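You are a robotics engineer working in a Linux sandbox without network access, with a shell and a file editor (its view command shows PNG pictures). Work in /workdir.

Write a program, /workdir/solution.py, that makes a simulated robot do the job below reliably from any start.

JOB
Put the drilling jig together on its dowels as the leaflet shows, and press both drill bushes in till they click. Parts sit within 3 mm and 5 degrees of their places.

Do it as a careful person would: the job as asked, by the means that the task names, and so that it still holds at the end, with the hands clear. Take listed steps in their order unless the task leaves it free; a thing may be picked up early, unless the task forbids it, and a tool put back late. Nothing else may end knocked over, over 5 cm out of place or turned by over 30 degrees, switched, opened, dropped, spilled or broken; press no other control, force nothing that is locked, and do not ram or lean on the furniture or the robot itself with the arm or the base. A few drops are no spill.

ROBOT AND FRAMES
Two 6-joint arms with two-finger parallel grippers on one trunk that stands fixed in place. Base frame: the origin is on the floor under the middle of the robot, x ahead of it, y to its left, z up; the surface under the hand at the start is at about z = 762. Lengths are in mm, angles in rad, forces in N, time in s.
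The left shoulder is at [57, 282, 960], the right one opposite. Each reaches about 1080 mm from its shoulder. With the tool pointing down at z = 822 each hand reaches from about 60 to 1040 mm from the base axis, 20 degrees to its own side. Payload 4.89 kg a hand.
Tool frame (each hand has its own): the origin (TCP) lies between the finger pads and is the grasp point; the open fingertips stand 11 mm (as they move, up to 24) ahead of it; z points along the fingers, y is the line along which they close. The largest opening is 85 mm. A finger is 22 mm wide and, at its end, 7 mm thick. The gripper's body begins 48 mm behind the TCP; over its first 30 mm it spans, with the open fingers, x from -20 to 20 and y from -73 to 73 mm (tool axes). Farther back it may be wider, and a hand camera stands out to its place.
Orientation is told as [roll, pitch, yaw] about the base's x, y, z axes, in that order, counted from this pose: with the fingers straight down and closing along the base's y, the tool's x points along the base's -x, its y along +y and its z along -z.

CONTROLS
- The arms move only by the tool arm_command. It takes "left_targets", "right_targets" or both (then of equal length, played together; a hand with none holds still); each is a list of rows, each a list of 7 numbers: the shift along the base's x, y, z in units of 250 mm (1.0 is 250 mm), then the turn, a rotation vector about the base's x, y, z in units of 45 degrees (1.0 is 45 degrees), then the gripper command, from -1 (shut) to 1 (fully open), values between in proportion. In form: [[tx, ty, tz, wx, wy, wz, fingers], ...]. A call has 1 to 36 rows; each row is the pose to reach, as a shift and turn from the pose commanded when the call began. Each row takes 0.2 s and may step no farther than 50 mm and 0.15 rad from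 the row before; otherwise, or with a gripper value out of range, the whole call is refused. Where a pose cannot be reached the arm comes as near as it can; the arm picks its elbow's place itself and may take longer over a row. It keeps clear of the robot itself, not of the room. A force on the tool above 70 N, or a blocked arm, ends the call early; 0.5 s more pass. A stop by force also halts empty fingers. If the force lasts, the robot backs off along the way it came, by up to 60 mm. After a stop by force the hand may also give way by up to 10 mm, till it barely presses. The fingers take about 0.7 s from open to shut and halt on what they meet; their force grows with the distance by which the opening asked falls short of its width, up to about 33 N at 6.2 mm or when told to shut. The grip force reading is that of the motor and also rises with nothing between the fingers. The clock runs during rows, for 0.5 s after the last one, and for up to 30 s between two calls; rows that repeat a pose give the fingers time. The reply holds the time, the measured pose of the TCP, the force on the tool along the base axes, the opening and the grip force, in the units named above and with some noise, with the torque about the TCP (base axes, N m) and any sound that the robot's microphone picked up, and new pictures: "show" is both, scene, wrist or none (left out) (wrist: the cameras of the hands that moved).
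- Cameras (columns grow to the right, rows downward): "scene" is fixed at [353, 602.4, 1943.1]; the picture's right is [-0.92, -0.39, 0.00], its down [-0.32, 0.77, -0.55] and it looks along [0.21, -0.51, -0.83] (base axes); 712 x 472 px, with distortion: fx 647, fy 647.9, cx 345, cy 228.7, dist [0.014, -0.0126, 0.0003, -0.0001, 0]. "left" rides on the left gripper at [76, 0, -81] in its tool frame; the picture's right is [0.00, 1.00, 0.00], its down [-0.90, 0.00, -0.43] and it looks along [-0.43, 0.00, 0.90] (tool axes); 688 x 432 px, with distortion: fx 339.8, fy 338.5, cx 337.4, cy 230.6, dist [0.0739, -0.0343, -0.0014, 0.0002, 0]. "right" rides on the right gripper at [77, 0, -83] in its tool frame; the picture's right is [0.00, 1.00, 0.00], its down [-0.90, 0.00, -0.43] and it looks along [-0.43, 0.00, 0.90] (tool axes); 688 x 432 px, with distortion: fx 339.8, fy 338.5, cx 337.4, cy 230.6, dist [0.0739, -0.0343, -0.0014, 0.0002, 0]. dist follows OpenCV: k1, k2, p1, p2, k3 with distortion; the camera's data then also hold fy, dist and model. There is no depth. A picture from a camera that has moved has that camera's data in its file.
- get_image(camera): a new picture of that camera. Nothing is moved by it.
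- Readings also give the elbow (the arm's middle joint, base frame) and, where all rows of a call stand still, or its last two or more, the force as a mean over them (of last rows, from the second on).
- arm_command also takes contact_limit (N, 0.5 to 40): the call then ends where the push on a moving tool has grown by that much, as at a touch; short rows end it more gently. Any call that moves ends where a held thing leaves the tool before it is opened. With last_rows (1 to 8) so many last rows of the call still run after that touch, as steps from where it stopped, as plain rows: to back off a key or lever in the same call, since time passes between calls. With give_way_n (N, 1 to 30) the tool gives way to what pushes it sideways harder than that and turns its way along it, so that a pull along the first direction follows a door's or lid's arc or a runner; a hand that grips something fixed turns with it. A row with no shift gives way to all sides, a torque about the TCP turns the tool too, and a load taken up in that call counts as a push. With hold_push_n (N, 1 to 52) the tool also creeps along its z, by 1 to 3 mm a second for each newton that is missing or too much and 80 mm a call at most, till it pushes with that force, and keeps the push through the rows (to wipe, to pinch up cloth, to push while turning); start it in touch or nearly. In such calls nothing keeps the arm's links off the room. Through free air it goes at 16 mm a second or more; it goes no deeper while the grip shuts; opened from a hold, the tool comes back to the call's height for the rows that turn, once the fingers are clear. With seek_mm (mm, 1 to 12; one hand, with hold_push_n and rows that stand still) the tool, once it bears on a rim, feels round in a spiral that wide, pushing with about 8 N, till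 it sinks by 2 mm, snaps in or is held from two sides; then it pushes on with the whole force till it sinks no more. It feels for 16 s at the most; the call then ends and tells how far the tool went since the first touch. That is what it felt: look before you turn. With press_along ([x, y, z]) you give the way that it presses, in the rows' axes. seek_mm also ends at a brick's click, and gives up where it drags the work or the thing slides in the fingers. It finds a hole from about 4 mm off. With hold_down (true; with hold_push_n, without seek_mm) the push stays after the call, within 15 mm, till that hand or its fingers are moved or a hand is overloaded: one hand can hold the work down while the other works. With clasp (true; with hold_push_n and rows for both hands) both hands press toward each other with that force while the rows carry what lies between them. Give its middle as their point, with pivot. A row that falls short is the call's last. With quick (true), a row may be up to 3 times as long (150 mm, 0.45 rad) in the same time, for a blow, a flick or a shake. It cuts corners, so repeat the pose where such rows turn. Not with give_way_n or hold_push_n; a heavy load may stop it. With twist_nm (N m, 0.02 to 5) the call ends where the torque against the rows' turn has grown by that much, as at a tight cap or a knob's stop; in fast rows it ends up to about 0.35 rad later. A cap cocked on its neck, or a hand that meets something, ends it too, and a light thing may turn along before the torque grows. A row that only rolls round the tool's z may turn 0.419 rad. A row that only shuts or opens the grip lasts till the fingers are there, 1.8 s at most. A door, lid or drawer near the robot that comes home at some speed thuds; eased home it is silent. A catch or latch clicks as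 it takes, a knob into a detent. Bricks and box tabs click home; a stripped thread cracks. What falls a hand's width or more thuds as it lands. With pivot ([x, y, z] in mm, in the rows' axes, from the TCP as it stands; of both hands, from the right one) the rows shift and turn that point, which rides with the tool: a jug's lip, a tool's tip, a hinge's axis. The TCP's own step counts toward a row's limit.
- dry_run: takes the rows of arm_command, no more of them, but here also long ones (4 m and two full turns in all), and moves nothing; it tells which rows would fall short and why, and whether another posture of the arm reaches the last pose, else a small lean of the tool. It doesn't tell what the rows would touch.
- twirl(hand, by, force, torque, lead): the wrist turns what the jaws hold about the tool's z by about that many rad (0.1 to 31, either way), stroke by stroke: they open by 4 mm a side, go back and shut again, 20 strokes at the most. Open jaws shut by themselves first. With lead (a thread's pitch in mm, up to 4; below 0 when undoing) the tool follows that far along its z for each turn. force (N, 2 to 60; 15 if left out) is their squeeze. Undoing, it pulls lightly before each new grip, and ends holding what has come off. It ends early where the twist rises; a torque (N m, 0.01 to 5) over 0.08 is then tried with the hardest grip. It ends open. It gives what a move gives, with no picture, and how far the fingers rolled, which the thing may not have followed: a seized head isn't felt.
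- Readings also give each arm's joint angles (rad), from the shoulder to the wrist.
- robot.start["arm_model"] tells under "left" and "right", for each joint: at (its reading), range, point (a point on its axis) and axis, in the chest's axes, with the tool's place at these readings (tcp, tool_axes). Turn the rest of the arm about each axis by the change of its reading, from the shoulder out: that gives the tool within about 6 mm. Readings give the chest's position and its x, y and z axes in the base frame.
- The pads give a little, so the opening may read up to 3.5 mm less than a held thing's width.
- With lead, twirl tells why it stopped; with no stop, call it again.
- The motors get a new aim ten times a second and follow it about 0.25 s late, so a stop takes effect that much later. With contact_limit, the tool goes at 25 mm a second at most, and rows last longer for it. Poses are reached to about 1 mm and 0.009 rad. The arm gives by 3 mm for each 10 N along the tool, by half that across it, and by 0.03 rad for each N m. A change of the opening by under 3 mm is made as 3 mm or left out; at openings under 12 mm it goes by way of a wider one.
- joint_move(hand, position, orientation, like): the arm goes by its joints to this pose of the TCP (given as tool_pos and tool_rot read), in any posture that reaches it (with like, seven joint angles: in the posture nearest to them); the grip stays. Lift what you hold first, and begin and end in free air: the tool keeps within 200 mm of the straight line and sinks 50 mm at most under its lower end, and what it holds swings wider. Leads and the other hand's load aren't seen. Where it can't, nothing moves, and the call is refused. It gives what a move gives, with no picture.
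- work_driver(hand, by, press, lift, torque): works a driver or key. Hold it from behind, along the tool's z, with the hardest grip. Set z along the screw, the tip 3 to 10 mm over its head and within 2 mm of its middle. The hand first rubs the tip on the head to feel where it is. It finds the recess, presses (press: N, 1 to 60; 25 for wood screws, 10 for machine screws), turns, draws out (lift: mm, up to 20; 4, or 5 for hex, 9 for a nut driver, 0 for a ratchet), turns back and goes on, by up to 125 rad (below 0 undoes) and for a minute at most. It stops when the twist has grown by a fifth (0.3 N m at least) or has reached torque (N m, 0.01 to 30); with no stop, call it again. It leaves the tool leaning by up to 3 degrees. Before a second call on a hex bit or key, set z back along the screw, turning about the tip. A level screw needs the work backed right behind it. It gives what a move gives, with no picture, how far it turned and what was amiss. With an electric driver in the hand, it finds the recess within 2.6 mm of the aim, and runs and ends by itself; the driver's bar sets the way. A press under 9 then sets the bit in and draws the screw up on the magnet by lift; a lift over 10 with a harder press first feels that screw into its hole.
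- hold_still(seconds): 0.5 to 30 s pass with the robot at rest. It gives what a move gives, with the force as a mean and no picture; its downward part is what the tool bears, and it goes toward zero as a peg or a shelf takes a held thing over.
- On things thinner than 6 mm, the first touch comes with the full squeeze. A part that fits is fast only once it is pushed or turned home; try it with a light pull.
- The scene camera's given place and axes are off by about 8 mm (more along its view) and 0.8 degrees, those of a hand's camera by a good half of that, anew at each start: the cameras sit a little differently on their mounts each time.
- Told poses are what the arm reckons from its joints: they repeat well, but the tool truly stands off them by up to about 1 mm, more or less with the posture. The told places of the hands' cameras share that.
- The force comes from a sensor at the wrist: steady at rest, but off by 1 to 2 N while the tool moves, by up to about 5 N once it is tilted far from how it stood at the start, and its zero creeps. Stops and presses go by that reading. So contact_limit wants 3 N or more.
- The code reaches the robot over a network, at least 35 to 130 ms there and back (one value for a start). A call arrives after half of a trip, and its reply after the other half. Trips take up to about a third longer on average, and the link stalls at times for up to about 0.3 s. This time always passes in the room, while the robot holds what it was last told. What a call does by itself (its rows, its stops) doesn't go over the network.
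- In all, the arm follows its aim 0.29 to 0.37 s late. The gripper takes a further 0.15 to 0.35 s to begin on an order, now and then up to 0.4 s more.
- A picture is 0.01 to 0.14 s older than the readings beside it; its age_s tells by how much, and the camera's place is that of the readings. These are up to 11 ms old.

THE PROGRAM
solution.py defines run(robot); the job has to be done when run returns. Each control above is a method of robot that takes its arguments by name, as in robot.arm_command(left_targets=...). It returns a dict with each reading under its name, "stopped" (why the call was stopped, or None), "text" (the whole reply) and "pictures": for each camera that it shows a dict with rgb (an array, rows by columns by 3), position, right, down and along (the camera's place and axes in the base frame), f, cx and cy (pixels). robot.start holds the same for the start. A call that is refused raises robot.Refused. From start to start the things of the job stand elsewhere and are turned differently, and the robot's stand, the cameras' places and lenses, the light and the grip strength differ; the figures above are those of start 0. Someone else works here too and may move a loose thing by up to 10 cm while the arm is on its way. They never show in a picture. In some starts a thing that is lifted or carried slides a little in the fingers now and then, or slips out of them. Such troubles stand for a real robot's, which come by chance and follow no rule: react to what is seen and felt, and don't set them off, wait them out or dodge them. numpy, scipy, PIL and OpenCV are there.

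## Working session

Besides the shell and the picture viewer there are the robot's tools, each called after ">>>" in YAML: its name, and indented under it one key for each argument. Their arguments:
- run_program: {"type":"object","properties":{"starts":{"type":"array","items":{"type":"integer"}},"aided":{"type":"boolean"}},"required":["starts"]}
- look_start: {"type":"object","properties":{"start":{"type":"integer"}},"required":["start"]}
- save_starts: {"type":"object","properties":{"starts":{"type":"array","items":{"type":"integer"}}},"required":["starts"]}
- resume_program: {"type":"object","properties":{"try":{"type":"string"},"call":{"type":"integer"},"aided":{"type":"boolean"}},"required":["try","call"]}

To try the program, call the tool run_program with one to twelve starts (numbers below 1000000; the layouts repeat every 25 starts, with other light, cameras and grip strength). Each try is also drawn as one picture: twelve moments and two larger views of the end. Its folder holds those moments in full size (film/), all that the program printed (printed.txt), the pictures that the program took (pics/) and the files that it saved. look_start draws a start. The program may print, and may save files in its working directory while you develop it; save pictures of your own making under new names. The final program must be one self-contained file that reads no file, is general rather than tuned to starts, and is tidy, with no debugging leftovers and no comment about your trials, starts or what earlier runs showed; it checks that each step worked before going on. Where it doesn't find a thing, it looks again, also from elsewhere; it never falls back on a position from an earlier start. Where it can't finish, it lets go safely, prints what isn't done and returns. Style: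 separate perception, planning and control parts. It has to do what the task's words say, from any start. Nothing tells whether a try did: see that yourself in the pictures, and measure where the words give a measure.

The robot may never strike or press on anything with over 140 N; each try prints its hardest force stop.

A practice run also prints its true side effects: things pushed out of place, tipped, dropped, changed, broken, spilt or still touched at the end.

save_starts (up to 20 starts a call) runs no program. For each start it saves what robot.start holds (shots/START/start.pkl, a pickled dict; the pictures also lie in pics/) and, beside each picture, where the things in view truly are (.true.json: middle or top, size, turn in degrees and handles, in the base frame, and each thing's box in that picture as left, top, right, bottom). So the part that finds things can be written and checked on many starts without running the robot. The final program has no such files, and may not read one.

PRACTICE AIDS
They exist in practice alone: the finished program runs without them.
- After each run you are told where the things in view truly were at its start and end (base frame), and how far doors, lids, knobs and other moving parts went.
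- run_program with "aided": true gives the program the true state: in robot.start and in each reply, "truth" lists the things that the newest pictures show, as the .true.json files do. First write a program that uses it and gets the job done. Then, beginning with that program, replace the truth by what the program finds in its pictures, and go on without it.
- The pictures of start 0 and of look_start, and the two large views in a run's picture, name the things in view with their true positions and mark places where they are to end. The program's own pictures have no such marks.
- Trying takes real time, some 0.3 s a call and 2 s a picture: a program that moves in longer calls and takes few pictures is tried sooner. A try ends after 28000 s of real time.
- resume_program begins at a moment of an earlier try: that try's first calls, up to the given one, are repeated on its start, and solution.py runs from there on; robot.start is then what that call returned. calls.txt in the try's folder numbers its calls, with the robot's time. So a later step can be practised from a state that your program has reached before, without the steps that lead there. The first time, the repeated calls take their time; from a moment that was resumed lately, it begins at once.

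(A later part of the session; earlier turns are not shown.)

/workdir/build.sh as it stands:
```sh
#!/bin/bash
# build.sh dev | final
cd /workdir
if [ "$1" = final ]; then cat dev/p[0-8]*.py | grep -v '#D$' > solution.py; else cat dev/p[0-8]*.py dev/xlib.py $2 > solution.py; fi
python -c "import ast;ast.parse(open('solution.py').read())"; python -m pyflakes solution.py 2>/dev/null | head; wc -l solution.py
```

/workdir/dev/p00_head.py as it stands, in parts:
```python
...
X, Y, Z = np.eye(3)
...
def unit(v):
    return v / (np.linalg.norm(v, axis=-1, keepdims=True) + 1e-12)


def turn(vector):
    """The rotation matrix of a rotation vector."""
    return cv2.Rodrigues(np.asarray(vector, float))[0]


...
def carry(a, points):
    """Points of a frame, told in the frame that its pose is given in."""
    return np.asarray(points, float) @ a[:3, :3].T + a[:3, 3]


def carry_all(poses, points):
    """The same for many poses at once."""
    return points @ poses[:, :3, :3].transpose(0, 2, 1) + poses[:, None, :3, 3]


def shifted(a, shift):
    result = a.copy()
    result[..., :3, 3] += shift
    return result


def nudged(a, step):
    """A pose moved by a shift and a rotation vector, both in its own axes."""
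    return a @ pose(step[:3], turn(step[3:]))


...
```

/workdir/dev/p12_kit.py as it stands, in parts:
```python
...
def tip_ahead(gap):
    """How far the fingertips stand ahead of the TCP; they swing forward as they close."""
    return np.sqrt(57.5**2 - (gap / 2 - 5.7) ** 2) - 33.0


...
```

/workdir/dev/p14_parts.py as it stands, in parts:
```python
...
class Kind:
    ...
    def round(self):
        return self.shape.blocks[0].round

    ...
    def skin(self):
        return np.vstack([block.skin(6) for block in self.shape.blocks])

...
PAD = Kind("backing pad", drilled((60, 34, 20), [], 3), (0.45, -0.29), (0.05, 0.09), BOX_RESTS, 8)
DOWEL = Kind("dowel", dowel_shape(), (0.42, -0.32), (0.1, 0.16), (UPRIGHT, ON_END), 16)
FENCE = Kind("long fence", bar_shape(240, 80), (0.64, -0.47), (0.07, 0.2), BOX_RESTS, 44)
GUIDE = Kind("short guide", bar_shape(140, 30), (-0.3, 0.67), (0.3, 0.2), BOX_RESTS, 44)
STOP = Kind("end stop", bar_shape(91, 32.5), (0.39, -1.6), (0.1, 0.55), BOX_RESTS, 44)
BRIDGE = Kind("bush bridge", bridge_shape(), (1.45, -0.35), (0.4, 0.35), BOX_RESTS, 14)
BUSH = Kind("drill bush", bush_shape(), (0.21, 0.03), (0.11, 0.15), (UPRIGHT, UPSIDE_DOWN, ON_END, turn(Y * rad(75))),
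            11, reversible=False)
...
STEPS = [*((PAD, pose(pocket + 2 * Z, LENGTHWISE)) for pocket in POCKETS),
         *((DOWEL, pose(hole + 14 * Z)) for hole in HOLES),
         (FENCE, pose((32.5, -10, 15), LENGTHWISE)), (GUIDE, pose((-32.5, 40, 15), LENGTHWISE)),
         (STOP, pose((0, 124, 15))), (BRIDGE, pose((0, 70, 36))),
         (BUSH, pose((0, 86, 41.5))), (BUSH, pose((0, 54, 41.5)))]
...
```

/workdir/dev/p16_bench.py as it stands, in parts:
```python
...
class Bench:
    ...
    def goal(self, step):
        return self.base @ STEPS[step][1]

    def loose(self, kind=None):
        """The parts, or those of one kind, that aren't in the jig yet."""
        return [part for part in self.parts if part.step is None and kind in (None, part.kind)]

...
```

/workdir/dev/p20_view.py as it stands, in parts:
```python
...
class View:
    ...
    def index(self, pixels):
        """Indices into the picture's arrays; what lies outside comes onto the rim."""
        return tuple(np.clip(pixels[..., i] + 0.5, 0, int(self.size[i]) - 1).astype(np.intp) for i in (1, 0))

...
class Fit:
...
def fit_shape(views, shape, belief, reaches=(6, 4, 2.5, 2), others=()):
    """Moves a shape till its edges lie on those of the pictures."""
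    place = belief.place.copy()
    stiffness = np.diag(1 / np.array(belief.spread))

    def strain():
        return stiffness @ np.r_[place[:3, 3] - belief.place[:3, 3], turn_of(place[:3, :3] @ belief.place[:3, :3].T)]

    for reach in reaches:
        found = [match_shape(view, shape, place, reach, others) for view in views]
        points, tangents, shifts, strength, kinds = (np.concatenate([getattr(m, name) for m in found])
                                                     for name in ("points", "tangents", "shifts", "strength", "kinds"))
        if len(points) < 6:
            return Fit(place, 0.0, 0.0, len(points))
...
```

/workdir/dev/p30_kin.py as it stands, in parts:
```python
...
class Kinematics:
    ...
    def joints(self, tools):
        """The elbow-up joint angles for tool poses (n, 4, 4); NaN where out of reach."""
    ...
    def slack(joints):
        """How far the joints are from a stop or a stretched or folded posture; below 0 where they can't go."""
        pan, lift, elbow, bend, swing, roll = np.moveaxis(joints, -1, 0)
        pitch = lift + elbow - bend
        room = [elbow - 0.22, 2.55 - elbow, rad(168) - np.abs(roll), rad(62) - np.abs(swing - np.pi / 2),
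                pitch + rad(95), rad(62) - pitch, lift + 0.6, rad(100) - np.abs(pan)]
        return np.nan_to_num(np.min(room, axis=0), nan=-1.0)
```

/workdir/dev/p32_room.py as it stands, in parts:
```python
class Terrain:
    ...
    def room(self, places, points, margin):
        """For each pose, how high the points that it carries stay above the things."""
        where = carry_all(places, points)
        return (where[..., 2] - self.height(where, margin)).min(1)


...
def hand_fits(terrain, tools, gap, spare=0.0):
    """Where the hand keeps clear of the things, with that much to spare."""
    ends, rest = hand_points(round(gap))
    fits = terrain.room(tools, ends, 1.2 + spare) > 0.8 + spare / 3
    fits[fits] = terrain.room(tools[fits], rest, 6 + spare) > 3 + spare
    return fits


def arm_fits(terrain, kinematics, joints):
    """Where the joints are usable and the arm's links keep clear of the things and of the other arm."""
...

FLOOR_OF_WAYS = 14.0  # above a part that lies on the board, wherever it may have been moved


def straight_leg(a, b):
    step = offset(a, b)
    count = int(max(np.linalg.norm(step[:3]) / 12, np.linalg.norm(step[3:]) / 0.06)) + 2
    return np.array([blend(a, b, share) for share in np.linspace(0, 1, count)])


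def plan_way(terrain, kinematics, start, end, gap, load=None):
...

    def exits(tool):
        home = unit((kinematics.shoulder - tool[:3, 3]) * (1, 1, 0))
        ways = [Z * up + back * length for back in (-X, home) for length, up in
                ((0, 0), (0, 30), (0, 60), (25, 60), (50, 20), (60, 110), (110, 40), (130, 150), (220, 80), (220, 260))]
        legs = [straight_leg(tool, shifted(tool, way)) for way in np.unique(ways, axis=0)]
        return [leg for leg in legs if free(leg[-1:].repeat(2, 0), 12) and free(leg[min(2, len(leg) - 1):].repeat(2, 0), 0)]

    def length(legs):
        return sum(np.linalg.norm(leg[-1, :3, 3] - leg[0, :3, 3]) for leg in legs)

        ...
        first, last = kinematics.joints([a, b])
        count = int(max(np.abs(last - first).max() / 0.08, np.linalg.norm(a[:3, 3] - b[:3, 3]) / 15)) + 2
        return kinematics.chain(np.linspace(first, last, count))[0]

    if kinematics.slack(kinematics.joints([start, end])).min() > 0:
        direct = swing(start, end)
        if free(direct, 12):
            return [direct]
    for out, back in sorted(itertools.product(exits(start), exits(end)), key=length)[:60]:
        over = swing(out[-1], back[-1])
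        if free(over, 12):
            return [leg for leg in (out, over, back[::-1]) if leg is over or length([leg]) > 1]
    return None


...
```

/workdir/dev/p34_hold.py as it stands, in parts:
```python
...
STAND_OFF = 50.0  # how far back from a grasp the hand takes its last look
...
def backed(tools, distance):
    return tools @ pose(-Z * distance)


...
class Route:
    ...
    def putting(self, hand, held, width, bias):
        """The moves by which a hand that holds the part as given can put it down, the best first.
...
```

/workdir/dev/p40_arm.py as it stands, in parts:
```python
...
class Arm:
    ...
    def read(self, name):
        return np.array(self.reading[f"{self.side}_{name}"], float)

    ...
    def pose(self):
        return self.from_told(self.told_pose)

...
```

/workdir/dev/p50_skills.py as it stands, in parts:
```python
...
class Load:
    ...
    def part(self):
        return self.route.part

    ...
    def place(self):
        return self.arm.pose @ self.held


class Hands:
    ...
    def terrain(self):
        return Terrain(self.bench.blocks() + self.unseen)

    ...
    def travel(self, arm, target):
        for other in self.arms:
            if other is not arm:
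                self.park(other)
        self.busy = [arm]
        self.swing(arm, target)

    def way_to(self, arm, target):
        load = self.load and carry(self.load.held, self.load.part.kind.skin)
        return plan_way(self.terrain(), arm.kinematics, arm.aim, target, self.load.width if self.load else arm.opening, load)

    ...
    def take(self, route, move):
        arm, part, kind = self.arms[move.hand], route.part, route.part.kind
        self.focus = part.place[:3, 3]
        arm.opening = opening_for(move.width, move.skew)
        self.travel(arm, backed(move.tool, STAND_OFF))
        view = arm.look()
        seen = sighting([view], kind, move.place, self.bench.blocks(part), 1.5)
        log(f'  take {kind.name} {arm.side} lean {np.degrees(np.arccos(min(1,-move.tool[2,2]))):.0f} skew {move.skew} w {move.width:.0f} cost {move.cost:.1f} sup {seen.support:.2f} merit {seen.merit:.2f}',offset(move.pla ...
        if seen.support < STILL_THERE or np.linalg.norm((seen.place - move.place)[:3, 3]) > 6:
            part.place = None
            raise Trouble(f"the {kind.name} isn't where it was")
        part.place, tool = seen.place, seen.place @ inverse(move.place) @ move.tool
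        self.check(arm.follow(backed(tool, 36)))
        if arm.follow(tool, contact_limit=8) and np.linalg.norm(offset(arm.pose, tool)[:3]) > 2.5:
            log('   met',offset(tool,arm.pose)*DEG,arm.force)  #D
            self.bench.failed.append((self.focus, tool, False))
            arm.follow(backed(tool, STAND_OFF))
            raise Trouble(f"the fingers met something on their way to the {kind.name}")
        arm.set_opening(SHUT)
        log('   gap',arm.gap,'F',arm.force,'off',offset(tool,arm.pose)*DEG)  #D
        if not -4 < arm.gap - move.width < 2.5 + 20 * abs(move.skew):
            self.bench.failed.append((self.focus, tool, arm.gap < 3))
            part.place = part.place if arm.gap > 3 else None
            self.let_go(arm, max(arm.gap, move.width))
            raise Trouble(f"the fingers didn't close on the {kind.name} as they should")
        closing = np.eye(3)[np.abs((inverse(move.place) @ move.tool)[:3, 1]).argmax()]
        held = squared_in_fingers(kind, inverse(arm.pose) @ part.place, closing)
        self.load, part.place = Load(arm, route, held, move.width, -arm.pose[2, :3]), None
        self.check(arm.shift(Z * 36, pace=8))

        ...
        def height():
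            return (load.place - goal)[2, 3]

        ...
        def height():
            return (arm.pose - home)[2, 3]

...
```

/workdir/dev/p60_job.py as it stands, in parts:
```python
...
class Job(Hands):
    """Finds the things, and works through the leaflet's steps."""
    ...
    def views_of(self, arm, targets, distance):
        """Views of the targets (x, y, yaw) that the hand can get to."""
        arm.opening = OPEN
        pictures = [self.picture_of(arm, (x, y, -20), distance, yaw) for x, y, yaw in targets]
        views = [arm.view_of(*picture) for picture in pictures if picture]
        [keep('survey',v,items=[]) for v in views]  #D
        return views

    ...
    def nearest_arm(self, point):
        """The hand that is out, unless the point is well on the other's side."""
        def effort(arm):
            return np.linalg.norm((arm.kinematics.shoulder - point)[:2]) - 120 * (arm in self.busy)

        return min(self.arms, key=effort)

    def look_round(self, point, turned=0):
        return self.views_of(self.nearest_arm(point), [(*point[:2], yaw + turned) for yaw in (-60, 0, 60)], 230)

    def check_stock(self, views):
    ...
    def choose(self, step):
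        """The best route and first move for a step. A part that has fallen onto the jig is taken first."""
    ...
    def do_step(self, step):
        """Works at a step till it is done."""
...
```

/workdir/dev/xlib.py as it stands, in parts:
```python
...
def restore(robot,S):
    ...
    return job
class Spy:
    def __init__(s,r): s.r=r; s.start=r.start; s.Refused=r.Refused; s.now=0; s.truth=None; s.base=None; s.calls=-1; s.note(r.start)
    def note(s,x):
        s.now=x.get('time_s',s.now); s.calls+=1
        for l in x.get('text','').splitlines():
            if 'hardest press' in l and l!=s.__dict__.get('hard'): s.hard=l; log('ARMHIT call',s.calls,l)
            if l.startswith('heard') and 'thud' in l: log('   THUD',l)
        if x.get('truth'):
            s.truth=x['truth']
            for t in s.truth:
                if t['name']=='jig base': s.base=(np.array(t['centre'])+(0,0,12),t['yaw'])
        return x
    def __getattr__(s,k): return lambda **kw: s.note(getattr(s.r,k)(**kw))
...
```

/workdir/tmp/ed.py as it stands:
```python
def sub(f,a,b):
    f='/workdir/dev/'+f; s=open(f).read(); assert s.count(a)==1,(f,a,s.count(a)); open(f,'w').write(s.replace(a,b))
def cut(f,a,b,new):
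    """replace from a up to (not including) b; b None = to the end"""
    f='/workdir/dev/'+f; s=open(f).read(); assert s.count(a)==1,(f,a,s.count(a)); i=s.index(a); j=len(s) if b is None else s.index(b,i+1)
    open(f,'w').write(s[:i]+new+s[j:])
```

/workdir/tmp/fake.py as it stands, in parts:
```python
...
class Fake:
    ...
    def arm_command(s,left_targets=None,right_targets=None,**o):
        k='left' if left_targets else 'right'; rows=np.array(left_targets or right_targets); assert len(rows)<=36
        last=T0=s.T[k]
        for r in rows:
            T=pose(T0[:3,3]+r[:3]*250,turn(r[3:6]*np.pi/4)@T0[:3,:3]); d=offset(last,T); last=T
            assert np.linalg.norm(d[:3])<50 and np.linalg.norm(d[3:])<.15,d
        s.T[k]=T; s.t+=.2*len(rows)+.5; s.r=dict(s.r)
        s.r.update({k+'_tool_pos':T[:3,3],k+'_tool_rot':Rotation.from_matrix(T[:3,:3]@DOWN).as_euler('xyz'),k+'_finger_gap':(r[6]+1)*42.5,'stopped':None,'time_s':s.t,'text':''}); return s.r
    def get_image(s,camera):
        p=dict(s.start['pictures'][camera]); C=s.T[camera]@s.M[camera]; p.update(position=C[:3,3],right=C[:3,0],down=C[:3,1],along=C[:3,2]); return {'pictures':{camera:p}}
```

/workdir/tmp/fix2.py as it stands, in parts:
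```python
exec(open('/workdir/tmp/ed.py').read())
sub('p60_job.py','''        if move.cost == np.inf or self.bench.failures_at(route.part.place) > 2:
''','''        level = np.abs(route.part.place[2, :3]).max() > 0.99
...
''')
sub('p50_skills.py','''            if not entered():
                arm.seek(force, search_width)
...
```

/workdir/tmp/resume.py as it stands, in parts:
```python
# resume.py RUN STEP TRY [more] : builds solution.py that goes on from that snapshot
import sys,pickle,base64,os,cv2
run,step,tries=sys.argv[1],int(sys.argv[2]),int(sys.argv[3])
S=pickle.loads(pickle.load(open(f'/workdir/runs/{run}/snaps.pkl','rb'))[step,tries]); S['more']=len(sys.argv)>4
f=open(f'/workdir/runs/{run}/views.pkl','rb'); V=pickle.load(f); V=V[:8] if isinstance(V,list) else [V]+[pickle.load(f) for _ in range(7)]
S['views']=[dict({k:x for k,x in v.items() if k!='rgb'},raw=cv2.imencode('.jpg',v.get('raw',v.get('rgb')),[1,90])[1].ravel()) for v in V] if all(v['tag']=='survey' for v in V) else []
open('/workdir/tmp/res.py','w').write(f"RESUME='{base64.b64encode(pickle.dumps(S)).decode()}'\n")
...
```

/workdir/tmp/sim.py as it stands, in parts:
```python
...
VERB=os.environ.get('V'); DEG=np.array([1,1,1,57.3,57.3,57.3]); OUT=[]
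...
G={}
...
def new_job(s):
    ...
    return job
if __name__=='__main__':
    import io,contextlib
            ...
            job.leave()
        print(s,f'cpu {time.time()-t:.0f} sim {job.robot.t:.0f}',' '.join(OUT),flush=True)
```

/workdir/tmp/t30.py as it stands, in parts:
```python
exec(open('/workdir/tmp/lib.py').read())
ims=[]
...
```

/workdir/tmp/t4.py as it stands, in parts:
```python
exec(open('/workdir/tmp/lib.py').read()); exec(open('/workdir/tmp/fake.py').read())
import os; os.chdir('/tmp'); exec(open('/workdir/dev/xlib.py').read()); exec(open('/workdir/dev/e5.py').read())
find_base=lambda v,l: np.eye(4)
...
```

```bash
cd /workdir/tmp; cat > t31.py <<'EOF'
exec(open('/workdir/tmp/lib.py').read())
os_=__import__('os'); os_.chdir('/tmp')
src=open('/workdir/dev/xlib.py').read(); exec(src[:src.index('class Spy')])
np.set_printoptions(precision=2)
class R: start={}; base=None
def load(run,step,tries):
    S=pickle.loads(pickle.load(open(f'/workdir/runs/{run}/snaps.pkl','rb'))[step,tries]); return restore(R(),S),S
def why(job,arm,start,end,gap,load):
    T=job.terrain(); k=arm.kinematics
    load = Z[None] * tip_ahead(gap) if load is None else load
    def free(tools, spare):
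        J = k.joints(tools)
        return ''.join(c for c,ok in (('s',k.slack(J).min()>0),('a',arm_fits(T,k,J).all()),('h',hand_fits(T,tools,gap,spare).all()),('l',T.room(tools, load, 2 + spare).min() > spare * (1 + np.ptp(load) / 250)),('f',spare == 0 or carry_all(tools, load)[..., 2].min() > FLOOR_OF_WAYS)) if not ok) or '.'
    for tool in (start,end):
        home = unit((k.shoulder - tool[:3, 3]) * (1, 1, 0))
        ways = [Z * up + back * length for back in (-X, home) for length, up in ((0, 0), (0, 30), (0, 60), (25, 60), (50, 20), (60, 110), (110, 40), (130, 150), (220, 80), (220, 260))]
        legs = [straight_leg(tool, shifted(tool, way)) for way in np.unique(ways, axis=0)]
        print('   ',tool[:3,3].round(),tool[:3,2],np.degrees(k.joints(tool)[0]).round(),' '.join(free(l[-1:],12)+'/'+free(l[min(2,len(l)-1):],0) for l in legs))
if __name__=='__main__':
  for run,step,tries in (('026_start119',8,2),('026_start101',9,1),('026_start101',9,2)):
    job,S=load(run,step,tries); L=job.load; arm=L.arm
    print(run,arm.side)
    for move in itertools.islice(L.route.putting(job.arms.index(arm),L.held,L.width,0),6):
        above=shifted(move.tool,Z*27)
        print(' move',move.place[:3,3].round(),move.cost,bool(job.way_to(arm,above)))
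        why(job,arm,arm.aim,above,L.width,carry(L.held,L.part.kind.skin))
  job,S=load('026_start119',8,3)
  route,move=job.choose(8); arm=job.arms[move.hand]; print(arm.side,move.cost,move.width)
  why(job,arm,arm.aim,backed(move.tool,50),35,None)
EOF
python t31.py
```

```text
026_start119 right
 move [-240.00 -280.00   84.00] 9.605139116229616 False
    [-199.00  153.00   29.00] [ 0.01  0.71 -0.70] [ 23.00  46.00  93.00 161.00  49.00 -59.00] ./. ./. ./. ./. ./. ./. ./. ./. ./. ./. ./. ./. ./. ./. f/. ./. ./.
    [-232.00 -266.00  127.00] [-0.35 -0.61 -0.71] [ 13.00  31.00  84.00  81.00 121.00 -37.00] ./. ./. ./. ./. ./. ./. ./. ./. ./. ./. f/. f/. ./. ./. f/. ./. ./.
 move [-240.00 -280.00   84.00] 9.605139116229616 False
    [-199.00  153.00   29.00] [ 0.01  0.71 -0.70] [ 23.00  46.00  93.00 161.00  49.00 -59.00] ./. ./. ./. ./. ./. ./. ./. ./. ./. ./. ./. ./. ./. ./. f/. ./. ./.
    [-232.00 -266.00  127.00] [-0.35 -0.61 -0.71] [ 13.00  31.00  84.00  81.00 121.00 -37.00] ./. ./. ./. ./. ./. ./. ./. ./. ./. ./. f/. f/. ./. ./. f/. ./. ./.
 move [-240.00 -280.00   84.00] 9.631784006955892 False
    [-199.00  153.00   29.00] [ 0.01  0.71 -0.70] [ 23.00  46.00  93.00 161.00  49.00 -59.00] ./. ./. ./. ./. ./. ./. ./. ./. ./. ./. ./. ./. ./. ./. f/. ./. ./.
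    [-226.00 -272.00  127.00] [-0.61 -0.35 -0.71] [  7.00  37.00  73.00  68.00 106.00 -17.00] ./. ./. ./. ./. ./. ./. ./. ./. ./. ./. f/. f/. ./. ./. f/. ./. ./.
 move [-240.00 -280.00   84.00] 9.631784006955892 False
    [-199.00  153.00   29.00] [ 0.01  0.71 -0.70] [ 23.00  46.00  93.00 161.00  49.00 -59.00] ./. ./. ./. ./. ./. ./. ./. ./. ./. ./. ./. ./. ./. ./. f/. ./. ./.
    [-226.00 -272.00  127.00] [-0.61 -0.35 -0.71] [  7.00  37.00  73.00  68.00 106.00 -17.00] ./. ./. ./. ./. ./. ./. ./. ./. ./. ./. f/. f/. ./. ./. f/. ./. ./.
 move [-240.00 -280.00   84.00] 9.758554177027554 False
    [-199.00  153.00   29.00] [ 0.01  0.71 -0.70] [ 23.00  46.00  93.00 161.00  49.00 -59.00] ./. ./. ./. ./. ./. ./. ./. ./. ./. ./. ./. ./. ./. ./. f/. ./. ./.
    [-224.00 -280.00  127.00] [-0.71 -0.00 -0.71] [-1.00 38.00 72.00 64.00 91.00 -1.00] ./. ./. ./. ./. ./. ./. ./. ./. ./. ./. f/. f/. ./. ./. f/. ./. ./.
 move [-240.00 -280.00   84.00] 9.758554177027554 False
    [-199.00  153.00   29.00] [ 0.01  0.71 -0.70] [ 23.00  46.00  93.00 161.00  49.00 -59.00] ./. ./. ./. ./. ./. ./. ./. ./. ./. ./. ./. ./. ./. ./. f/. ./. ./.
    [-224.00 -280.00  127.00] [-0.71 -0.00 -0.71] [-1.00 38.00 72.00 64.00 91.00 -1.00] ./. ./. ./. ./. ./. ./. ./. ./. ./. ./. f/. f/. ./. ./. f/. ./. ./.
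026_start101 right
 move [-240.00 -280.00   34.00] 6.871630042592201 False
    [-151.00  154.00   33.00] [ 0.06  0.70 -0.71] [ 21.00  39.00 107.00 170.00  51.00 -56.00] ./. ./. ./. ./. ./. ./. ./. ./. ./. ./. ./. ./. ./. ./. f/. ./. ./.
    [-230.00 -263.00   60.00] [-0.36 -0.61 -0.70] [ 11.00  24.00 108.00  99.00 122.00 -39.00] ./. ./. ./. ./. ./. ./. ./. ./. ./. ./. f/. f/. ./. ./. f/. ./. ./.
 move [-240.00 -280.00   34.00] 6.871630042592201 False
    [-151.00  154.00   33.00] [ 0.06  0.70 -0.71] [ 21.00  39.00 107.00 170.00  51.00 -56.00] ./. ./. ./. ./. ./. ./. ./. ./. ./. ./. ./. ./. ./. ./. f/. ./. ./.
    [-230.00 -263.00   60.00] [-0.36 -0.61 -0.70] [ 11.00  24.00 108.00  99.00 122.00 -39.00] ./. ./. ./. ./. ./. ./. ./. ./. ./. ./. f/. f/. ./. ./. f/. ./. ./.
 move [-240.00 -280.00   34.00] 6.89306334263531 False
    [-151.00  154.00   33.00] [ 0.06  0.70 -0.71] [ 21.00  39.00 107.00 170.00  51.00 -56.00] ./. ./. ./. ./. ./. ./. ./. ./. ./. ./. ./. ./. ./. ./. f/. ./. ./.
    [-223.00 -270.00   60.00] [-0.61 -0.36 -0.70] [  3.00  29.00  99.00  85.00 109.00 -20.00] ./. ./. ./. ./. ./. ./. ./. ./. ./. ./. f/. f/. ./. ./. f/. ./. ./.
 move [-240.00 -280.00   34.00] 6.89306334263531 False
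    [-151.00  154.00   33.00] [ 0.06  0.70 -0.71] [ 21.00  39.00 107.00 170.00  51.00 -56.00] ./. ./. ./. ./. ./. ./. ./. ./. ./. ./. ./. ./. ./. ./. f/. ./. ./.
    [-223.00 -270.00   60.00] [-0.61 -0.36 -0.70] [  3.00  29.00  99.00  85.00 109.00 -20.00] ./. ./. ./. ./. ./. ./. ./. ./. ./. ./. f/. f/. ./. ./. f/. ./. ./.
 move [-240.00 -280.00   34.00] 6.970856446193528 False
    [-151.00  154.00   33.00] [ 0.06  0.70 -0.71] [ 21.00  39.00 107.00 170.00  51.00 -56.00] ./. ./. ./. ./. ./. ./. ./. ./. ./. ./. ./. ./. ./. ./. f/. ./. ./.
    [-220.00 -280.00   60.00] [-0.71 -0.00 -0.70] [-6.00 29.00 97.00 81.00 94.00 -4.00] ./. ./. ./. ./. ./. ./. ./. ./. ./. ./. f/. f/. ./. ./. f/. ./. ./.
 move [-240.00 -280.00   34.00] 6.970856446193528 False
    [-151.00  154.00   33.00] [ 0.06  0.70 -0.71] [ 21.00  39.00 107.00 170.00  51.00 -56.00] ./. ./. ./. ./. ./. ./. ./. ./. ./. ./. ./. ./. ./. ./. f/. ./. ./.
    [-220.00 -280.00   60.00] [-0.71 -0.00 -0.70] [-6.00 29.00 97.00 81.00 94.00 -4.00] ./. ./. ./. ./. ./. ./. ./. ./. ./. ./. f/. f/. ./. ./. f/. ./. ./.
026_start101 right
 move [-240.00 -280.00   34.00] 6.8666549914984625 False
    [-151.00  155.00   33.00] [ 0.05  0.70 -0.71] [ 21.00  39.00 107.00 170.00  50.00 -57.00] ./. ./. ./. ./. ./. ./. ./. ./. ./. ./. ./. ./. ./. ./. f/. ./. ./.
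    [-230.00 -262.00   60.00] [-0.35 -0.61 -0.71] [ 11.00  24.00 108.00  99.00 122.00 -39.00] ./. ./. ./. ./. ./. ./. ./. ./. ./. ./. f/. f/. ./. ./. f/. ./. ./.
 move [-240.00 -280.00   34.00] 6.8666549914984625 False
    [-151.00  155.00   33.00] [ 0.05  0.70 -0.71] [ 21.00  39.00 107.00 170.00  50.00 -57.00] ./. ./. ./. ./. ./. ./. ./. ./. ./. ./. ./. ./. ./. ./. f/. ./. ./.
    [-230.00 -262.00   60.00] [-0.35 -0.61 -0.71] [ 11.00  24.00 108.00  99.00 122.00 -39.00] ./. ./. ./. ./. ./. ./. ./. ./. ./. ./. f/. f/. ./. ./. f/. ./. ./.
 move [-240.00 -280.00   34.00] 6.887621052767159 False
    [-151.00  155.00   33.00] [ 0.05  0.70 -0.71] [ 21.00  39.00 107.00 170.00  50.00 -57.00] ./. ./. ./. ./. ./. ./. ./. ./. ./. ./. ./. ./. ./. ./. f/. ./. ./.
    [-222.00 -270.00   60.00] [-0.61 -0.35 -0.71] [  3.00  29.00  99.00  86.00 109.00 -20.00] ./. ./. ./. ./. ./. ./. ./. ./. ./. ./. f/. f/. ./. ./. f/. ./. ./.
 move [-240.00 -280.00   34.00] 6.887621052767159 False
    [-151.00  155.00   33.00] [ 0.05  0.70 -0.71] [ 21.00  39.00 107.00 170.00  50.00 -57.00] ./. ./. ./. ./. ./. ./. ./. ./. ./. ./. ./. ./. ./. ./. f/. ./. ./.
    [-222.00 -270.00   60.00] [-0.61 -0.35 -0.71] [  3.00  29.00  99.00  86.00 109.00 -20.00] ./. ./. ./. ./. ./. ./. ./. ./. ./. ./. f/. f/. ./. ./. f/. ./. ./.
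 move [-240.00 -280.00   34.00] 6.965088597051683 False
    [-151.00  155.00   33.00] [ 0.05  0.70 -0.71] [ 21.00  39.00 107.00 170.00  50.00 -57.00] ./. ./. ./. ./. ./. ./. ./. ./. ./. ./. ./. ./. ./. ./. f/. ./. ./.
    [-220.00 -280.00   60.00] [-0.71  0.00 -0.71] [-6.00 29.00 97.00 81.00 94.00 -4.00] ./. ./. ./. ./. ./. ./. ./. ./. ./. ./. f/. f/. ./. ./. f/. ./. ./.
 move [-240.00 -280.00   34.00] 6.965088597051683 False
    [-151.00  155.00   33.00] [ 0.05  0.70 -0.71] [ 21.00  39.00 107.00 170.00  50.00 -57.00] ./. ./. ./. ./. ./. ./. ./. ./. ./. ./. ./. ./. ./. ./. f/. ./. ./.
    [-220.00 -280.00   60.00] [-0.71  0.00 -0.71] [-6.00 29.00 97.00 81.00 94.00 -4.00] ./. ./. ./. ./. ./. ./. ./. ./. ./. ./. f/. f/. ./. ./. f/. ./. ./.
right 3.094412429817325 26.0
    [-366.00 -450.00  271.00] [ 0.00 -0.00 -1.00] [-27.00 -16.00 114.00  98.00  90.00 -27.00] sa/sa sa/sa sa/sa sa/sa ./. ./. ./. sa/sa ./. ./. ./. ./. ./. ./. ./. ./. ./.
    [-212.00 -233.00  115.00] [-0.43 -0.75 -0.50] [ 18.00  45.00  67.00  60.00 126.00 -24.00] ./h ./h ./h ./h ./h ./h ./h h/h h/h h/h h/h h/h hl/. hl/h h/. h/. h/.
```

```bash
cd /workdir; ls tmp/*.py | tr '\n' ' '; cat > tmp/fix3.py <<'EOF'
exec(open('/workdir/tmp/ed.py').read())
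cut('p32_room.py','    def exits(tool):','    def length(legs):','''    def exits(tool):
        backs = unit(np.array([-X, kinematics.shoulder - tool[:3, 3], -tool[:3, 2] - X / 10]) * (1, 1, 0))
        ways = np.unique([Z * up + back * length for back in backs for length, up in EXITS], axis=0)
        legs = [straight_leg(tool, shifted(tool, way)) for way in ways]
        return [leg for leg in legs if free(leg[-1:].repeat(2, 0), 12) and free(leg[min(2, len(leg) - 1):].repeat(2, 0), 0)]

''')
sub('p32_room.py','''FLOOR_OF_WAYS = 14.0  # above a part that lies on the board, wherever it may have been moved
''','''FLOOR_OF_WAYS = 14.0  # above a part that lies on the board, wherever it may have been moved
# How far back and up a hand may go before it swings over.
EXITS = [(0, 0), (0, 30), (0, 60), (25, 60), (50, 20), (60, 110), (110, 40), (0, 150), (130, 150), (220, 80), (0, 260), (220, 260)]
''')
sub('p32_room.py','''    for out, back in sorted(itertools.product(exits(start), exits(end)), key=length)[:60]:
''','''    pairs = sorted(itertools.product(exits(start), exits(end)), key=length)
    for out, back in pairs[:60] + pairs[60::len(pairs) // 150 + 1]:
''')
sub('p20_view.py','''    place = belief.place.copy()
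    stiffness''','''    place = belief.place.copy()
    if not views:
        return Fit(place, 0.0, 0.0, 0)
    stiffness''')
sub('p60_job.py','''        return self.views_of(self.nearest_arm(point), [(*point[:2], yaw + turned) for yaw in (-60, 0, 60)], 230)
''','''        """Views of a point from three sides; from farther off if something tall stands there."""
        arm, targets = self.nearest_arm(point), [(*point[:2], yaw + turned) for yaw in (-60, 0, 60)]
        return self.views_of(arm, targets, 230) or self.views_of(arm, targets, 420)
''')
sub('p50_skills.py','''        self.travel(arm, backed(move.tool, STAND_OFF))
''','''        if not self.way_to(arm, backed(move.tool, STAND_OFF)):
            self.bench.failed.append((self.focus, move.tool, False))
        self.travel(arm, backed(move.tool, STAND_OFF))
''')
EOF
python tmp/fix3.py; cd tmp; python t31.py | grep -v "^    "; grep -l "new_job" *.py
```

```text
tmp/brief.py tmp/cal1.py tmp/cal2.py tmp/callat.py tmp/e.py tmp/ed.py tmp/fake.py tmp/fing.py tmp/fix1.py tmp/fix2.py tmp/lib.py tmp/list.py tmp/m1.py tmp/m2.py tmp/m3.py tmp/m4.py tmp/mem.py tmp/mont.py tmp/moved.py tmp/q.py tmp/res.py tmp/resume.py tmp/sim.py tmp/t1.py tmp/t10.py tmp/t11.py tmp/t12.py tmp/t13.py tmp/t14.py tmp/t15.py tmp/t16.py tmp/t17.py tmp/t18.py tmp/t2.py tmp/t3.py tmp/t30.py tmp/t31.py tmp/t4.py tmp/t5.py tmp/t6.py tmp/t7.py tmp/t8.py tmp/t9.py tmp/v1.py tmp/v2.py tmp/v3.py 026_start119 right
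 move [-240.00 -280.00   84.00] 9.605139116229616 True
 move [-240.00 -280.00   84.00] 9.605139116229616 True
 move [-240.00 -280.00   84.00] 9.631784006955892 True
 move [-240.00 -280.00   84.00] 9.631784006955892 True
 move [-240.00 -280.00   84.00] 9.758554177027554 True
 move [-240.00 -280.00   84.00] 9.758554177027554 True
026_start101 right
 move [-240.00 -280.00   34.00] 6.871630042592201 True
 move [-240.00 -280.00   34.00] 6.871630042592201 True
 move [-240.00 -280.00   34.00] 6.89306334263531 True
 move [-240.00 -280.00   34.00] 6.89306334263531 True
 move [-240.00 -280.00   34.00] 6.970856446193528 True
 move [-240.00 -280.00   34.00] 6.970856446193528 True
026_start101 right
 move [-240.00 -280.00   34.00] 6.8666549914984625 True
 move [-240.00 -280.00   34.00] 6.8666549914984625 True
 move [-240.00 -280.00   34.00] 6.887621052767159 True
 move [-240.00 -280.00   34.00] 6.887621052767159 True
 move [-240.00 -280.00   34.00] 6.965088597051683 True
 move [-240.00 -280.00   34.00] 6.965088597051683 True
right 3.094412429817325 26.0
sim.py
```

```bash
cd /workdir/tmp; head -30 moved.py | cut -c1-200; cat > fixfake.py <<'EOF'
s=open('fake.py').read()
s=s.replace("'time_s':s.t,'text':''}); return s.r","'time_s':s.t,'text':''})\n        if 'show' in o: s.r.update(s.get_image(k))\n        return s.r")
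open('fake.py','w').write(s)
EOF
python fixfake.py; cat > mc.py <<'EOF'
# mc.py SEED COUNT [kinds] : one part at a random resting pose, planning only
import sys
A=sys.argv[1:]; sys.argv=sys.argv[:1]
src=open('/workdir/tmp/sim.py').read(); exec(src[:src.index("if __name__")])
import io,contextlib
FIRST={PAD:1,DOWEL:5,FENCE:8,GUIDE:9,STOP:10,BRIDGE:11,BUSH:13}
kinds=[k for k in FIRST if len(A)<3 or any(w in k.name for w in A[2].split(','))]
Job.look_round=lambda s,*a:[]; Job.check_stock=lambda s,v:None
rng=None
def fit_held(views,kind,held,*a): return Fit(nudged(held,rng.normal(size=6)*(.3,.3,.3,.003,.003,.003)),1,1,100)
for n in range(int(A[0]),int(A[0])+int(A[1])):
    rng=np.random.default_rng(n); s=int(rng.integers(25)); kind=kinds[rng.integers(len(kinds))]; step=FIRST[kind]
    with contextlib.redirect_stdout(io.StringIO()): job=new_job(s)
    TRIES_PER_STEP=9; B=job.bench
    for k in range(step):
        p=B.loose(STEPS[k][0])[0]; p.place,p.step=B.goal(k),k
    part=B.loose(kind)[0]
    for p in B.loose(kind)[1:]: p.place=shifted(np.eye(4),(-600,-700,-20))
    T=B.terrain(part)
    while True:
        r=int(rng.integers(len(kind.rests))) if kind not in (FENCE,GUIDE,STOP,BRIDGE) else int(rng.random()<.6 and kind is not BRIDGE)
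        spot=np.array([rng.uniform(-260,215),rng.uniform(-400,380),0]); spot[2]=T.height(spot)
        if spot[2]>-20: continue
        P=pose(spot-Z*(kind.skin@kind.rests[r][2]).min(),turn(Z*rng.uniform(0,6.28))@kind.rests[r])
        if T.room(P[None],kind.skin,1)[0]>-.5: break
    part.place=P; G['last']=[p.place for p in B.parts]; t=time.time()
    with contextlib.redirect_stdout(sys.stdout if VERB else io.StringIO()):
        try: job.do_step(step)
        except Trouble as e: OUT.append('GAVE UP')
    print(n,f'L{s}',kind.name,r,P[:3,3].round(),f'cpu {time.time()-t:.0f}',' '.join(OUT)[:330],flush=True)
EOF
(timeout 560 python mc.py 0 60 fence,guide,stop > mc0.txt 2>&1 &); timeout 560 python mc.py 100 60 fence,guide,stop > mc1.txt 2>&1; cat mc0.txt mc1.txt | wc -l; cat mc0.txt mc1.txt | grep -E "<|GAVE|rror|reach" | cut -c1-330
```

```text
from lib import *
import re
for d in sorted(glob.glob('/workdir/runs/0*_start*')):
    if len(sys.argv)>1 and d.split('/')[-1][:3] not in sys.argv[1:]: continue
    try: L=open(d+'/log.txt').read().split('STEP')[0].splitlines()
    except: continue
    s=int(d.split('start')[-1]); T=true_parts(s); n=0
    for l in L:
        m=re.match(r'  spot (.*?) ([\d.]+) \[(.*?)\]',l)
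        if m:
            n+=1; k=KINDS[m[1]]; p=np.array(m[3].split(),float)
            c=[np.linalg.norm(pl[:3,3]-p) for kk,pl,_ in T if kk is k]
            if k is DOWEL: c=np.linalg.norm(DOWEL_SLOTS-p,axis=1)
            if len(c) and min(c)>4: print(d[-12:],l,round(min(c)))
    if n and n!=14: print(d[-12:],'count',n)
113
```

```bash
cd /workdir/tmp; cat mc0.txt mc1.txt | grep " 1 \[" | head -50 | cut -c1-150
```

```text
0 L21 short guide 1 [-241. -387.  -23.] cpu 13 |9 r45 s45 + l60 >30
3 L20 long fence 1 [-190.  145.  -23.] cpu 8 |8 l45 s45 + r60 >30
4 L18 end stop 1 [ 204. -337.  -23.] cpu 27 |10 r45 s45 + r45 s45 + l0 >0
7 L23 short guide 1 [ 155. -396.  -23.] cpu 10 |9 r45 s45 + r60 >30
9 L10 end stop 1 [ -30. -349.  -23.] cpu 27 |10 r30 s60 + l45 s45 + l0 >0
10 L19 end stop 1 [ 67. 257. -11.] cpu 26 |10 l45 s45 + l45 s45 + l0 >0
14 L3 end stop 1 [ 74. 271. -11.] cpu 25 |10 l45 s45 + r45 s45 + r0 >0
16 L13 short guide 1 [-215. -128.  -23.] cpu 11 |9 r45 s45 + r60 >30
20 L22 long fence 1 [-213.  369.  -23.] cpu 8 |8 l45 s45 + r60 >30
22 L19 short guide 1 [-218.  109.  -23.] cpu 12 |9 r45 s45 + r60 >30
26 L21 short guide 1 [-228.  156.  -23.] cpu 12 |9 l45 s45 + r60 >30
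27 L0 end stop 1 [-202. -148.  -23.] cpu 25 |10 l45 s45 + l45 s45 + l0 >0
29 L23 long fence 1 [-247.  343.  -23.] cpu 8 |8 l45 s45 + r60 >30
30 L2 long fence 1 [-216.   62.  -23.] cpu 9 |8 l45 s45 + l60 >30
31 L13 end stop 1 [-236. -262.  -23.] cpu 26 |10 r45 s45 + r45 s45 + l0 >0
32 L21 long fence 1 [-241. -218.  -23.] cpu 8 |8 r45 s45 + l60 >30
33 L21 short guide 1 [ -97. -388.  -23.] cpu 13 |9 r45 s45 + l60 >30
34 L1 long fence 1 [-251.  111.  -23.] cpu 8 |8 l45 s45 + r60 >30
38 L6 short guide 1 [-196. -343.  -23.] cpu 12 |9 r45 s45 + r60 >30
39 L24 short guide 1 [-195. -161.  -23.] cpu 13 |9 l45 s45 + r60 >30
42 L2 end stop 1 [148. 144. -11.] cpu 25 |10 l30 s60 + l45 s45 + l0 >0
43 L12 short guide 1 [-250.  255.  -23.] cpu 13 |9 r45 s45 + l60 >30
47 L2 end stop 1 [-165.  269.  -23.] cpu 24 |10 l45 s45 + l45 s45 + l0 >0
49 L1 short guide 1 [-244. -321.  -23.] cpu 12 |9 r45 s45 + r60 >30
51 L9 end stop 1 [123. 171. -11.] cpu 29 |10 l30 s60 + r45 s45 + r0 >0
52 L24 short guide 1 [ -13. -395.  -23.] cpu 12 |9 r45 s45 + l60 >30
54 L7 long fence 1 [-241. -376.  -23.] cpu 9 |8 r45 s45 + l60 >30
55 L24 end stop 1 [-221.  358.  -23.] cpu 33 |10 l45 s45 + r45 s45 + r0 >0
56 L9 end stop 1 [-136. -376.  -23.] cpu 30 |10 r45 s45 + r45 s45 + r0 >0
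57 L1 end stop 1 [-171.  -24.  -23.] cpu 31 |10 l45 s45 + r45 s45 + r0 >0
100 L19 end stop 1 [-123. -366.  -23.] cpu 27 |10 r45 s45 + r45 s45 + l0 >0
101 L7 end stop 1 [113.  61. -11.] cpu 27 |10 r45 s45 + r45 s45 + r0 >0
102 L11 long fence 1 [-224. -172.  -23.] cpu 9 |8 r45 s45 + l60 >30
103 L13 long fence 1 [ 142. -111.  -11.] cpu 6 |8 r45 s45 + r60 >30
106 L13 end stop 1 [-202.  -38.  -23.] cpu 22 |10 l45 s45 + l45 s45 + l0 >0
107 L2 short guide 1 [-212.  318.  -23.] cpu 11 |9 r45 s45 + r60 >30
110 L14 end stop 1 [ 78.  -8. -11.] cpu 35 |10 drag[50.  0.  0.] + l45 s45 + l45 s45 + l0 >0
113 L7 long fence 1 [-189. -182.  -23.] cpu 8 |8 r45 s45 + l60 >30
114 L4 end stop 1 [   5. -270.  -11.] cpu 27 |10 r45 s45 + l45 s45 + l0 >0
115 L15 end stop 1 [-204.   88.  -23.] cpu 30 |10 r45 s45 + r45 s45 + r0 >0
117 L3 end stop 1 [-259.  287.  -23.] cpu 27 |10 r45 s45 + r45 s45 + r0 >0
119 L10 end stop 1 [   8. -387.  -23.] cpu 29 |10 r45 s45 + l45 s45 + l0 >0
121 L6 short guide 1 [132.  53. -11.] cpu 11 |9 l30 s60 + r60 >30
123 L0 end stop 1 [-155. -256.  -23.] cpu 27 |10 r45 s45 + l45 s45 + l0 >0
125 L11 end stop 1 [111. 213. -11.] cpu 26 |10 l45 s45 + l45 s45 + l0 >0
129 L13 short guide 1 [167. 296. -11.] cpu 10 |9 l32k s60 + r60 >30
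130 L18 short guide 1 [-255.   -5.  -23.] cpu 11 |9 r45 s45 + r60 >30
133 L13 end stop 1 [131. 281. -11.] cpu 22 |10 l45 s45 + l45 s45 + l0 >0
134 L19 end stop 1 [119. 186. -11.] cpu 28 |10 l30 s60 + l45 s45 + l0 >0
135 L11 short guide 1 [   4. -272.  -11.] cpu 11 |9 r45 s45 + r60 >30
```

```bash
cd /workdir/tmp; (timeout 1500 python mc.py 200 150 pad,dowel,bridge,bush > mc2.txt 2>&1 &); cd ..; python tmp/resume.py 026_start119 8 1
```

```text
2379 solution.py
call 239
```

>>> resume_program:
  try: "026_start119"
  call: 239
  aided: true

```text
start 119: the program ran to its end; ended at 587 s after 60 calls; force stops 0; side effects: none; picture: runs/027_start119/film.png
truly, at the start (base frame, mm): backing pad middle [903.0, -207.0, 784.0], turned -173.0 degrees; backing pad middle [886.0, -295.0, 784.0], turned -67.0 degrees; long dowel middle [760.0, 260.0, 804.0], turned -90.0 degrees; long dowel middle [760.0, 218.0, 804.0], turned -90.0 degrees; long dowel middle [760.0, 176.0, 804.0], turned -90.0 degrees; long dowel middle [815.0, 260.0, 804.0], turned -90.0 degrees; long dowel middle [815.0, 218.0, 804.0], turned -90.0 degrees; long dowel middle [815.0, 176.0, 804.0], turned -90.0 degrees; long fence middle [665.0, 115.0, 775.0], turned -88.0 degrees; short guide middle [930.0, 210.0, 789.0], turned -149.0 degrees; end stop middle [955.0, 97.0, 789.0], turned 138.0 degrees; bush bridge middle [993.0, -335.0, 779.0], turned -160.0 degrees; drill bush middle [921.0, -140.0, 784.0], turned -18.0 degrees; drill bush middle [961.0, -255.0, 784.0], turned -69.0 degrees; drill bit middle [950.0, 431.0, 826.0], turned -90.0 degrees; drill bit middle [950.0, 483.0, 826.0], turned -90.0 degrees
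truly, at the end (base frame, mm): backing pad middle [815.0, 49.0, 800.0], turned -90.0 degrees; backing pad middle [815.0, -105.0, 800.0], turned -90.0 degrees; long dowel middle [848.0, 104.0, 812.0], turned -90.0 degrees; long dowel middle [848.0, 50.0, 812.0], turned -30.0 degrees; long dowel middle [848.0, -110.0, 812.0], turned -120.0 degrees; long dowel middle [783.0, 50.0, 812.0], turned -90.0 degrees; long dowel middle [783.0, -10.0, 812.0], turned -45.0 degrees; long dowel middle [783.0, 104.0, 812.0], turned -75.0 degrees; long fence middle [848.0, -30.0, 813.0], turned 90.0 degrees; short guide middle [930.0, 210.0, 789.0], turned -149.0 degrees; end stop middle [955.0, 97.0, 789.0], turned 138.0 degrees; bush bridge middle [993.0, -336.0, 779.0], turned -160.0 degrees; drill bush middle [921.0, -140.0, 784.0], turned -18.0 degrees; drill bush middle [961.0, -255.0, 784.0], turned -69.0 degrees; jig base middle [815.0, -20.0, 786.0], turned -90.0 degrees; drilling jig board middle [850.0, -20.0, 778.0], turned -90.0 degrees
truly, parts that move: extraction switch turns from 0 (shut) to 90 (open) degrees: 0 at the start, 0 to 0 on the way, 0 at the end
```

```bash
cd /workdir; cut -c1-200 runs/027_start119/log.txt; wc -l tmp/mc2.txt; grep -E "<|GAVE|rror|reach" tmp/mc2.txt | cut -c1-330
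```

```text
STEP 8 try 0 t 453 call 239
   jig sup 0.91 n 905 [ 0.1  0.3  0.3  0.0 -0.0 -0.0]
  spot long fence 0.57 [-198.0  167.0  -23.0] [1.0 0.0 0.0]
  take long fence right lean 45 skew 0 w 30 cost 10.6 sup 0.49 merit 0.01 [-1.0 -0.5  0.3  0.1  0.0 -0.1] at [-198.0  167.0  -23.0] TRUE[ 0.9 -1.2  0.3] T90
   gap 30.1 F [-1.6 -0.5  1.6] off [ 0.2  0.2 -0.0  0.1 -0.1 -0.0]
   held sup 0.85 n 144 [ 0.1  0.1 -0.0  0.2] TRUE[ 0.7 -0.2  0.7] T90  home False lean 45
   set at [-239.5 -280.0   83.3] [-0.9  0.5 -0.0] [ 0.6 -0.5  0.5] TRUE[1.1 0.0 1.0] T90
STEP 8 try 1 t 536 call 275
  take long fence left lean 60 skew 0 w 26 cost 3.0 sup 0.80 merit 0.82 [-0.1 -0.4  1.3 -0.0  0.1  0.1] at [-240.0 -280.0   84.0] TRUE[ 0.2 -0.0  0.1] T90
   gap 26.0 F [2.1 0.1 1.2] off [-0.2 -0.0 -0.6  0.0  0.3 -0.1]
   held sup 0.89 n 110 [-0.2  0.0  0.0  0.3] TRUE[0.6 0.7 1.1] T0  home True lean 30
   jig sup 0.84 n 215 [-0.3 -0.1 -0.0  0.0  0.0  0.1]
   aligned [ 0.1 -0.2 48.5 -0.1  0.1  0.2]
   peck 0 0 0 [ 0.2 -0.5 39.7] [ 0.1  0.1 -0.7]
   down h -0.7 [ 0.4 -0.1] F [ 3.6 -2.2  5.8]  TRUE[0.6 0.1 0.0] T0
   press 8 h -0.3 [ 0.2 -0.2] F [0.9 0.1 1.6] LIM TRUE[0.5 0.0 0.0] T0
   jig sup 0.85 n 318 [-0.2 -0.4 -0.2  0.0  0.0  0.0]
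   check 0.94 n 82 [-0.2 -0.2 -0.1  0.0 -0.0  0.1] TRUE[0.5 0.0 0.0] T0
END 587.1
MEM 227
61 tmp/mc2.txt
201 L7 drill bush 2 [162. 347. -25.] cpu 90 |13 dragNone <TROUBLE no drag> + dragNone <TROUBLE no drag> + dragNone <TROUBLE no drag> + dragNone <TROUBLE no drag> + dragNone <TROUBLE no drag> + dragNone <TROUBLE no drag> + dragNone <TROUBLE no drag> + dragNone <TROUBLE no drag> + dragNone <TROUBLE no drag> GAVE UP
230 L14 backing pad 2 [174. 375.  -6.] cpu 138 |1 dragNone <TROUBLE no drag> + dragNone <TROUBLE no drag> + dragNone <TROUBLE no drag> + dragNone <TROUBLE no drag> + dragNone <TROUBLE no drag> + dragNone <TROUBLE no drag> + dragNone <TROUBLE no drag> + dragNone <TROUBLE no drag> + dragNone <TROUBLE no drag> GAVE UP
```

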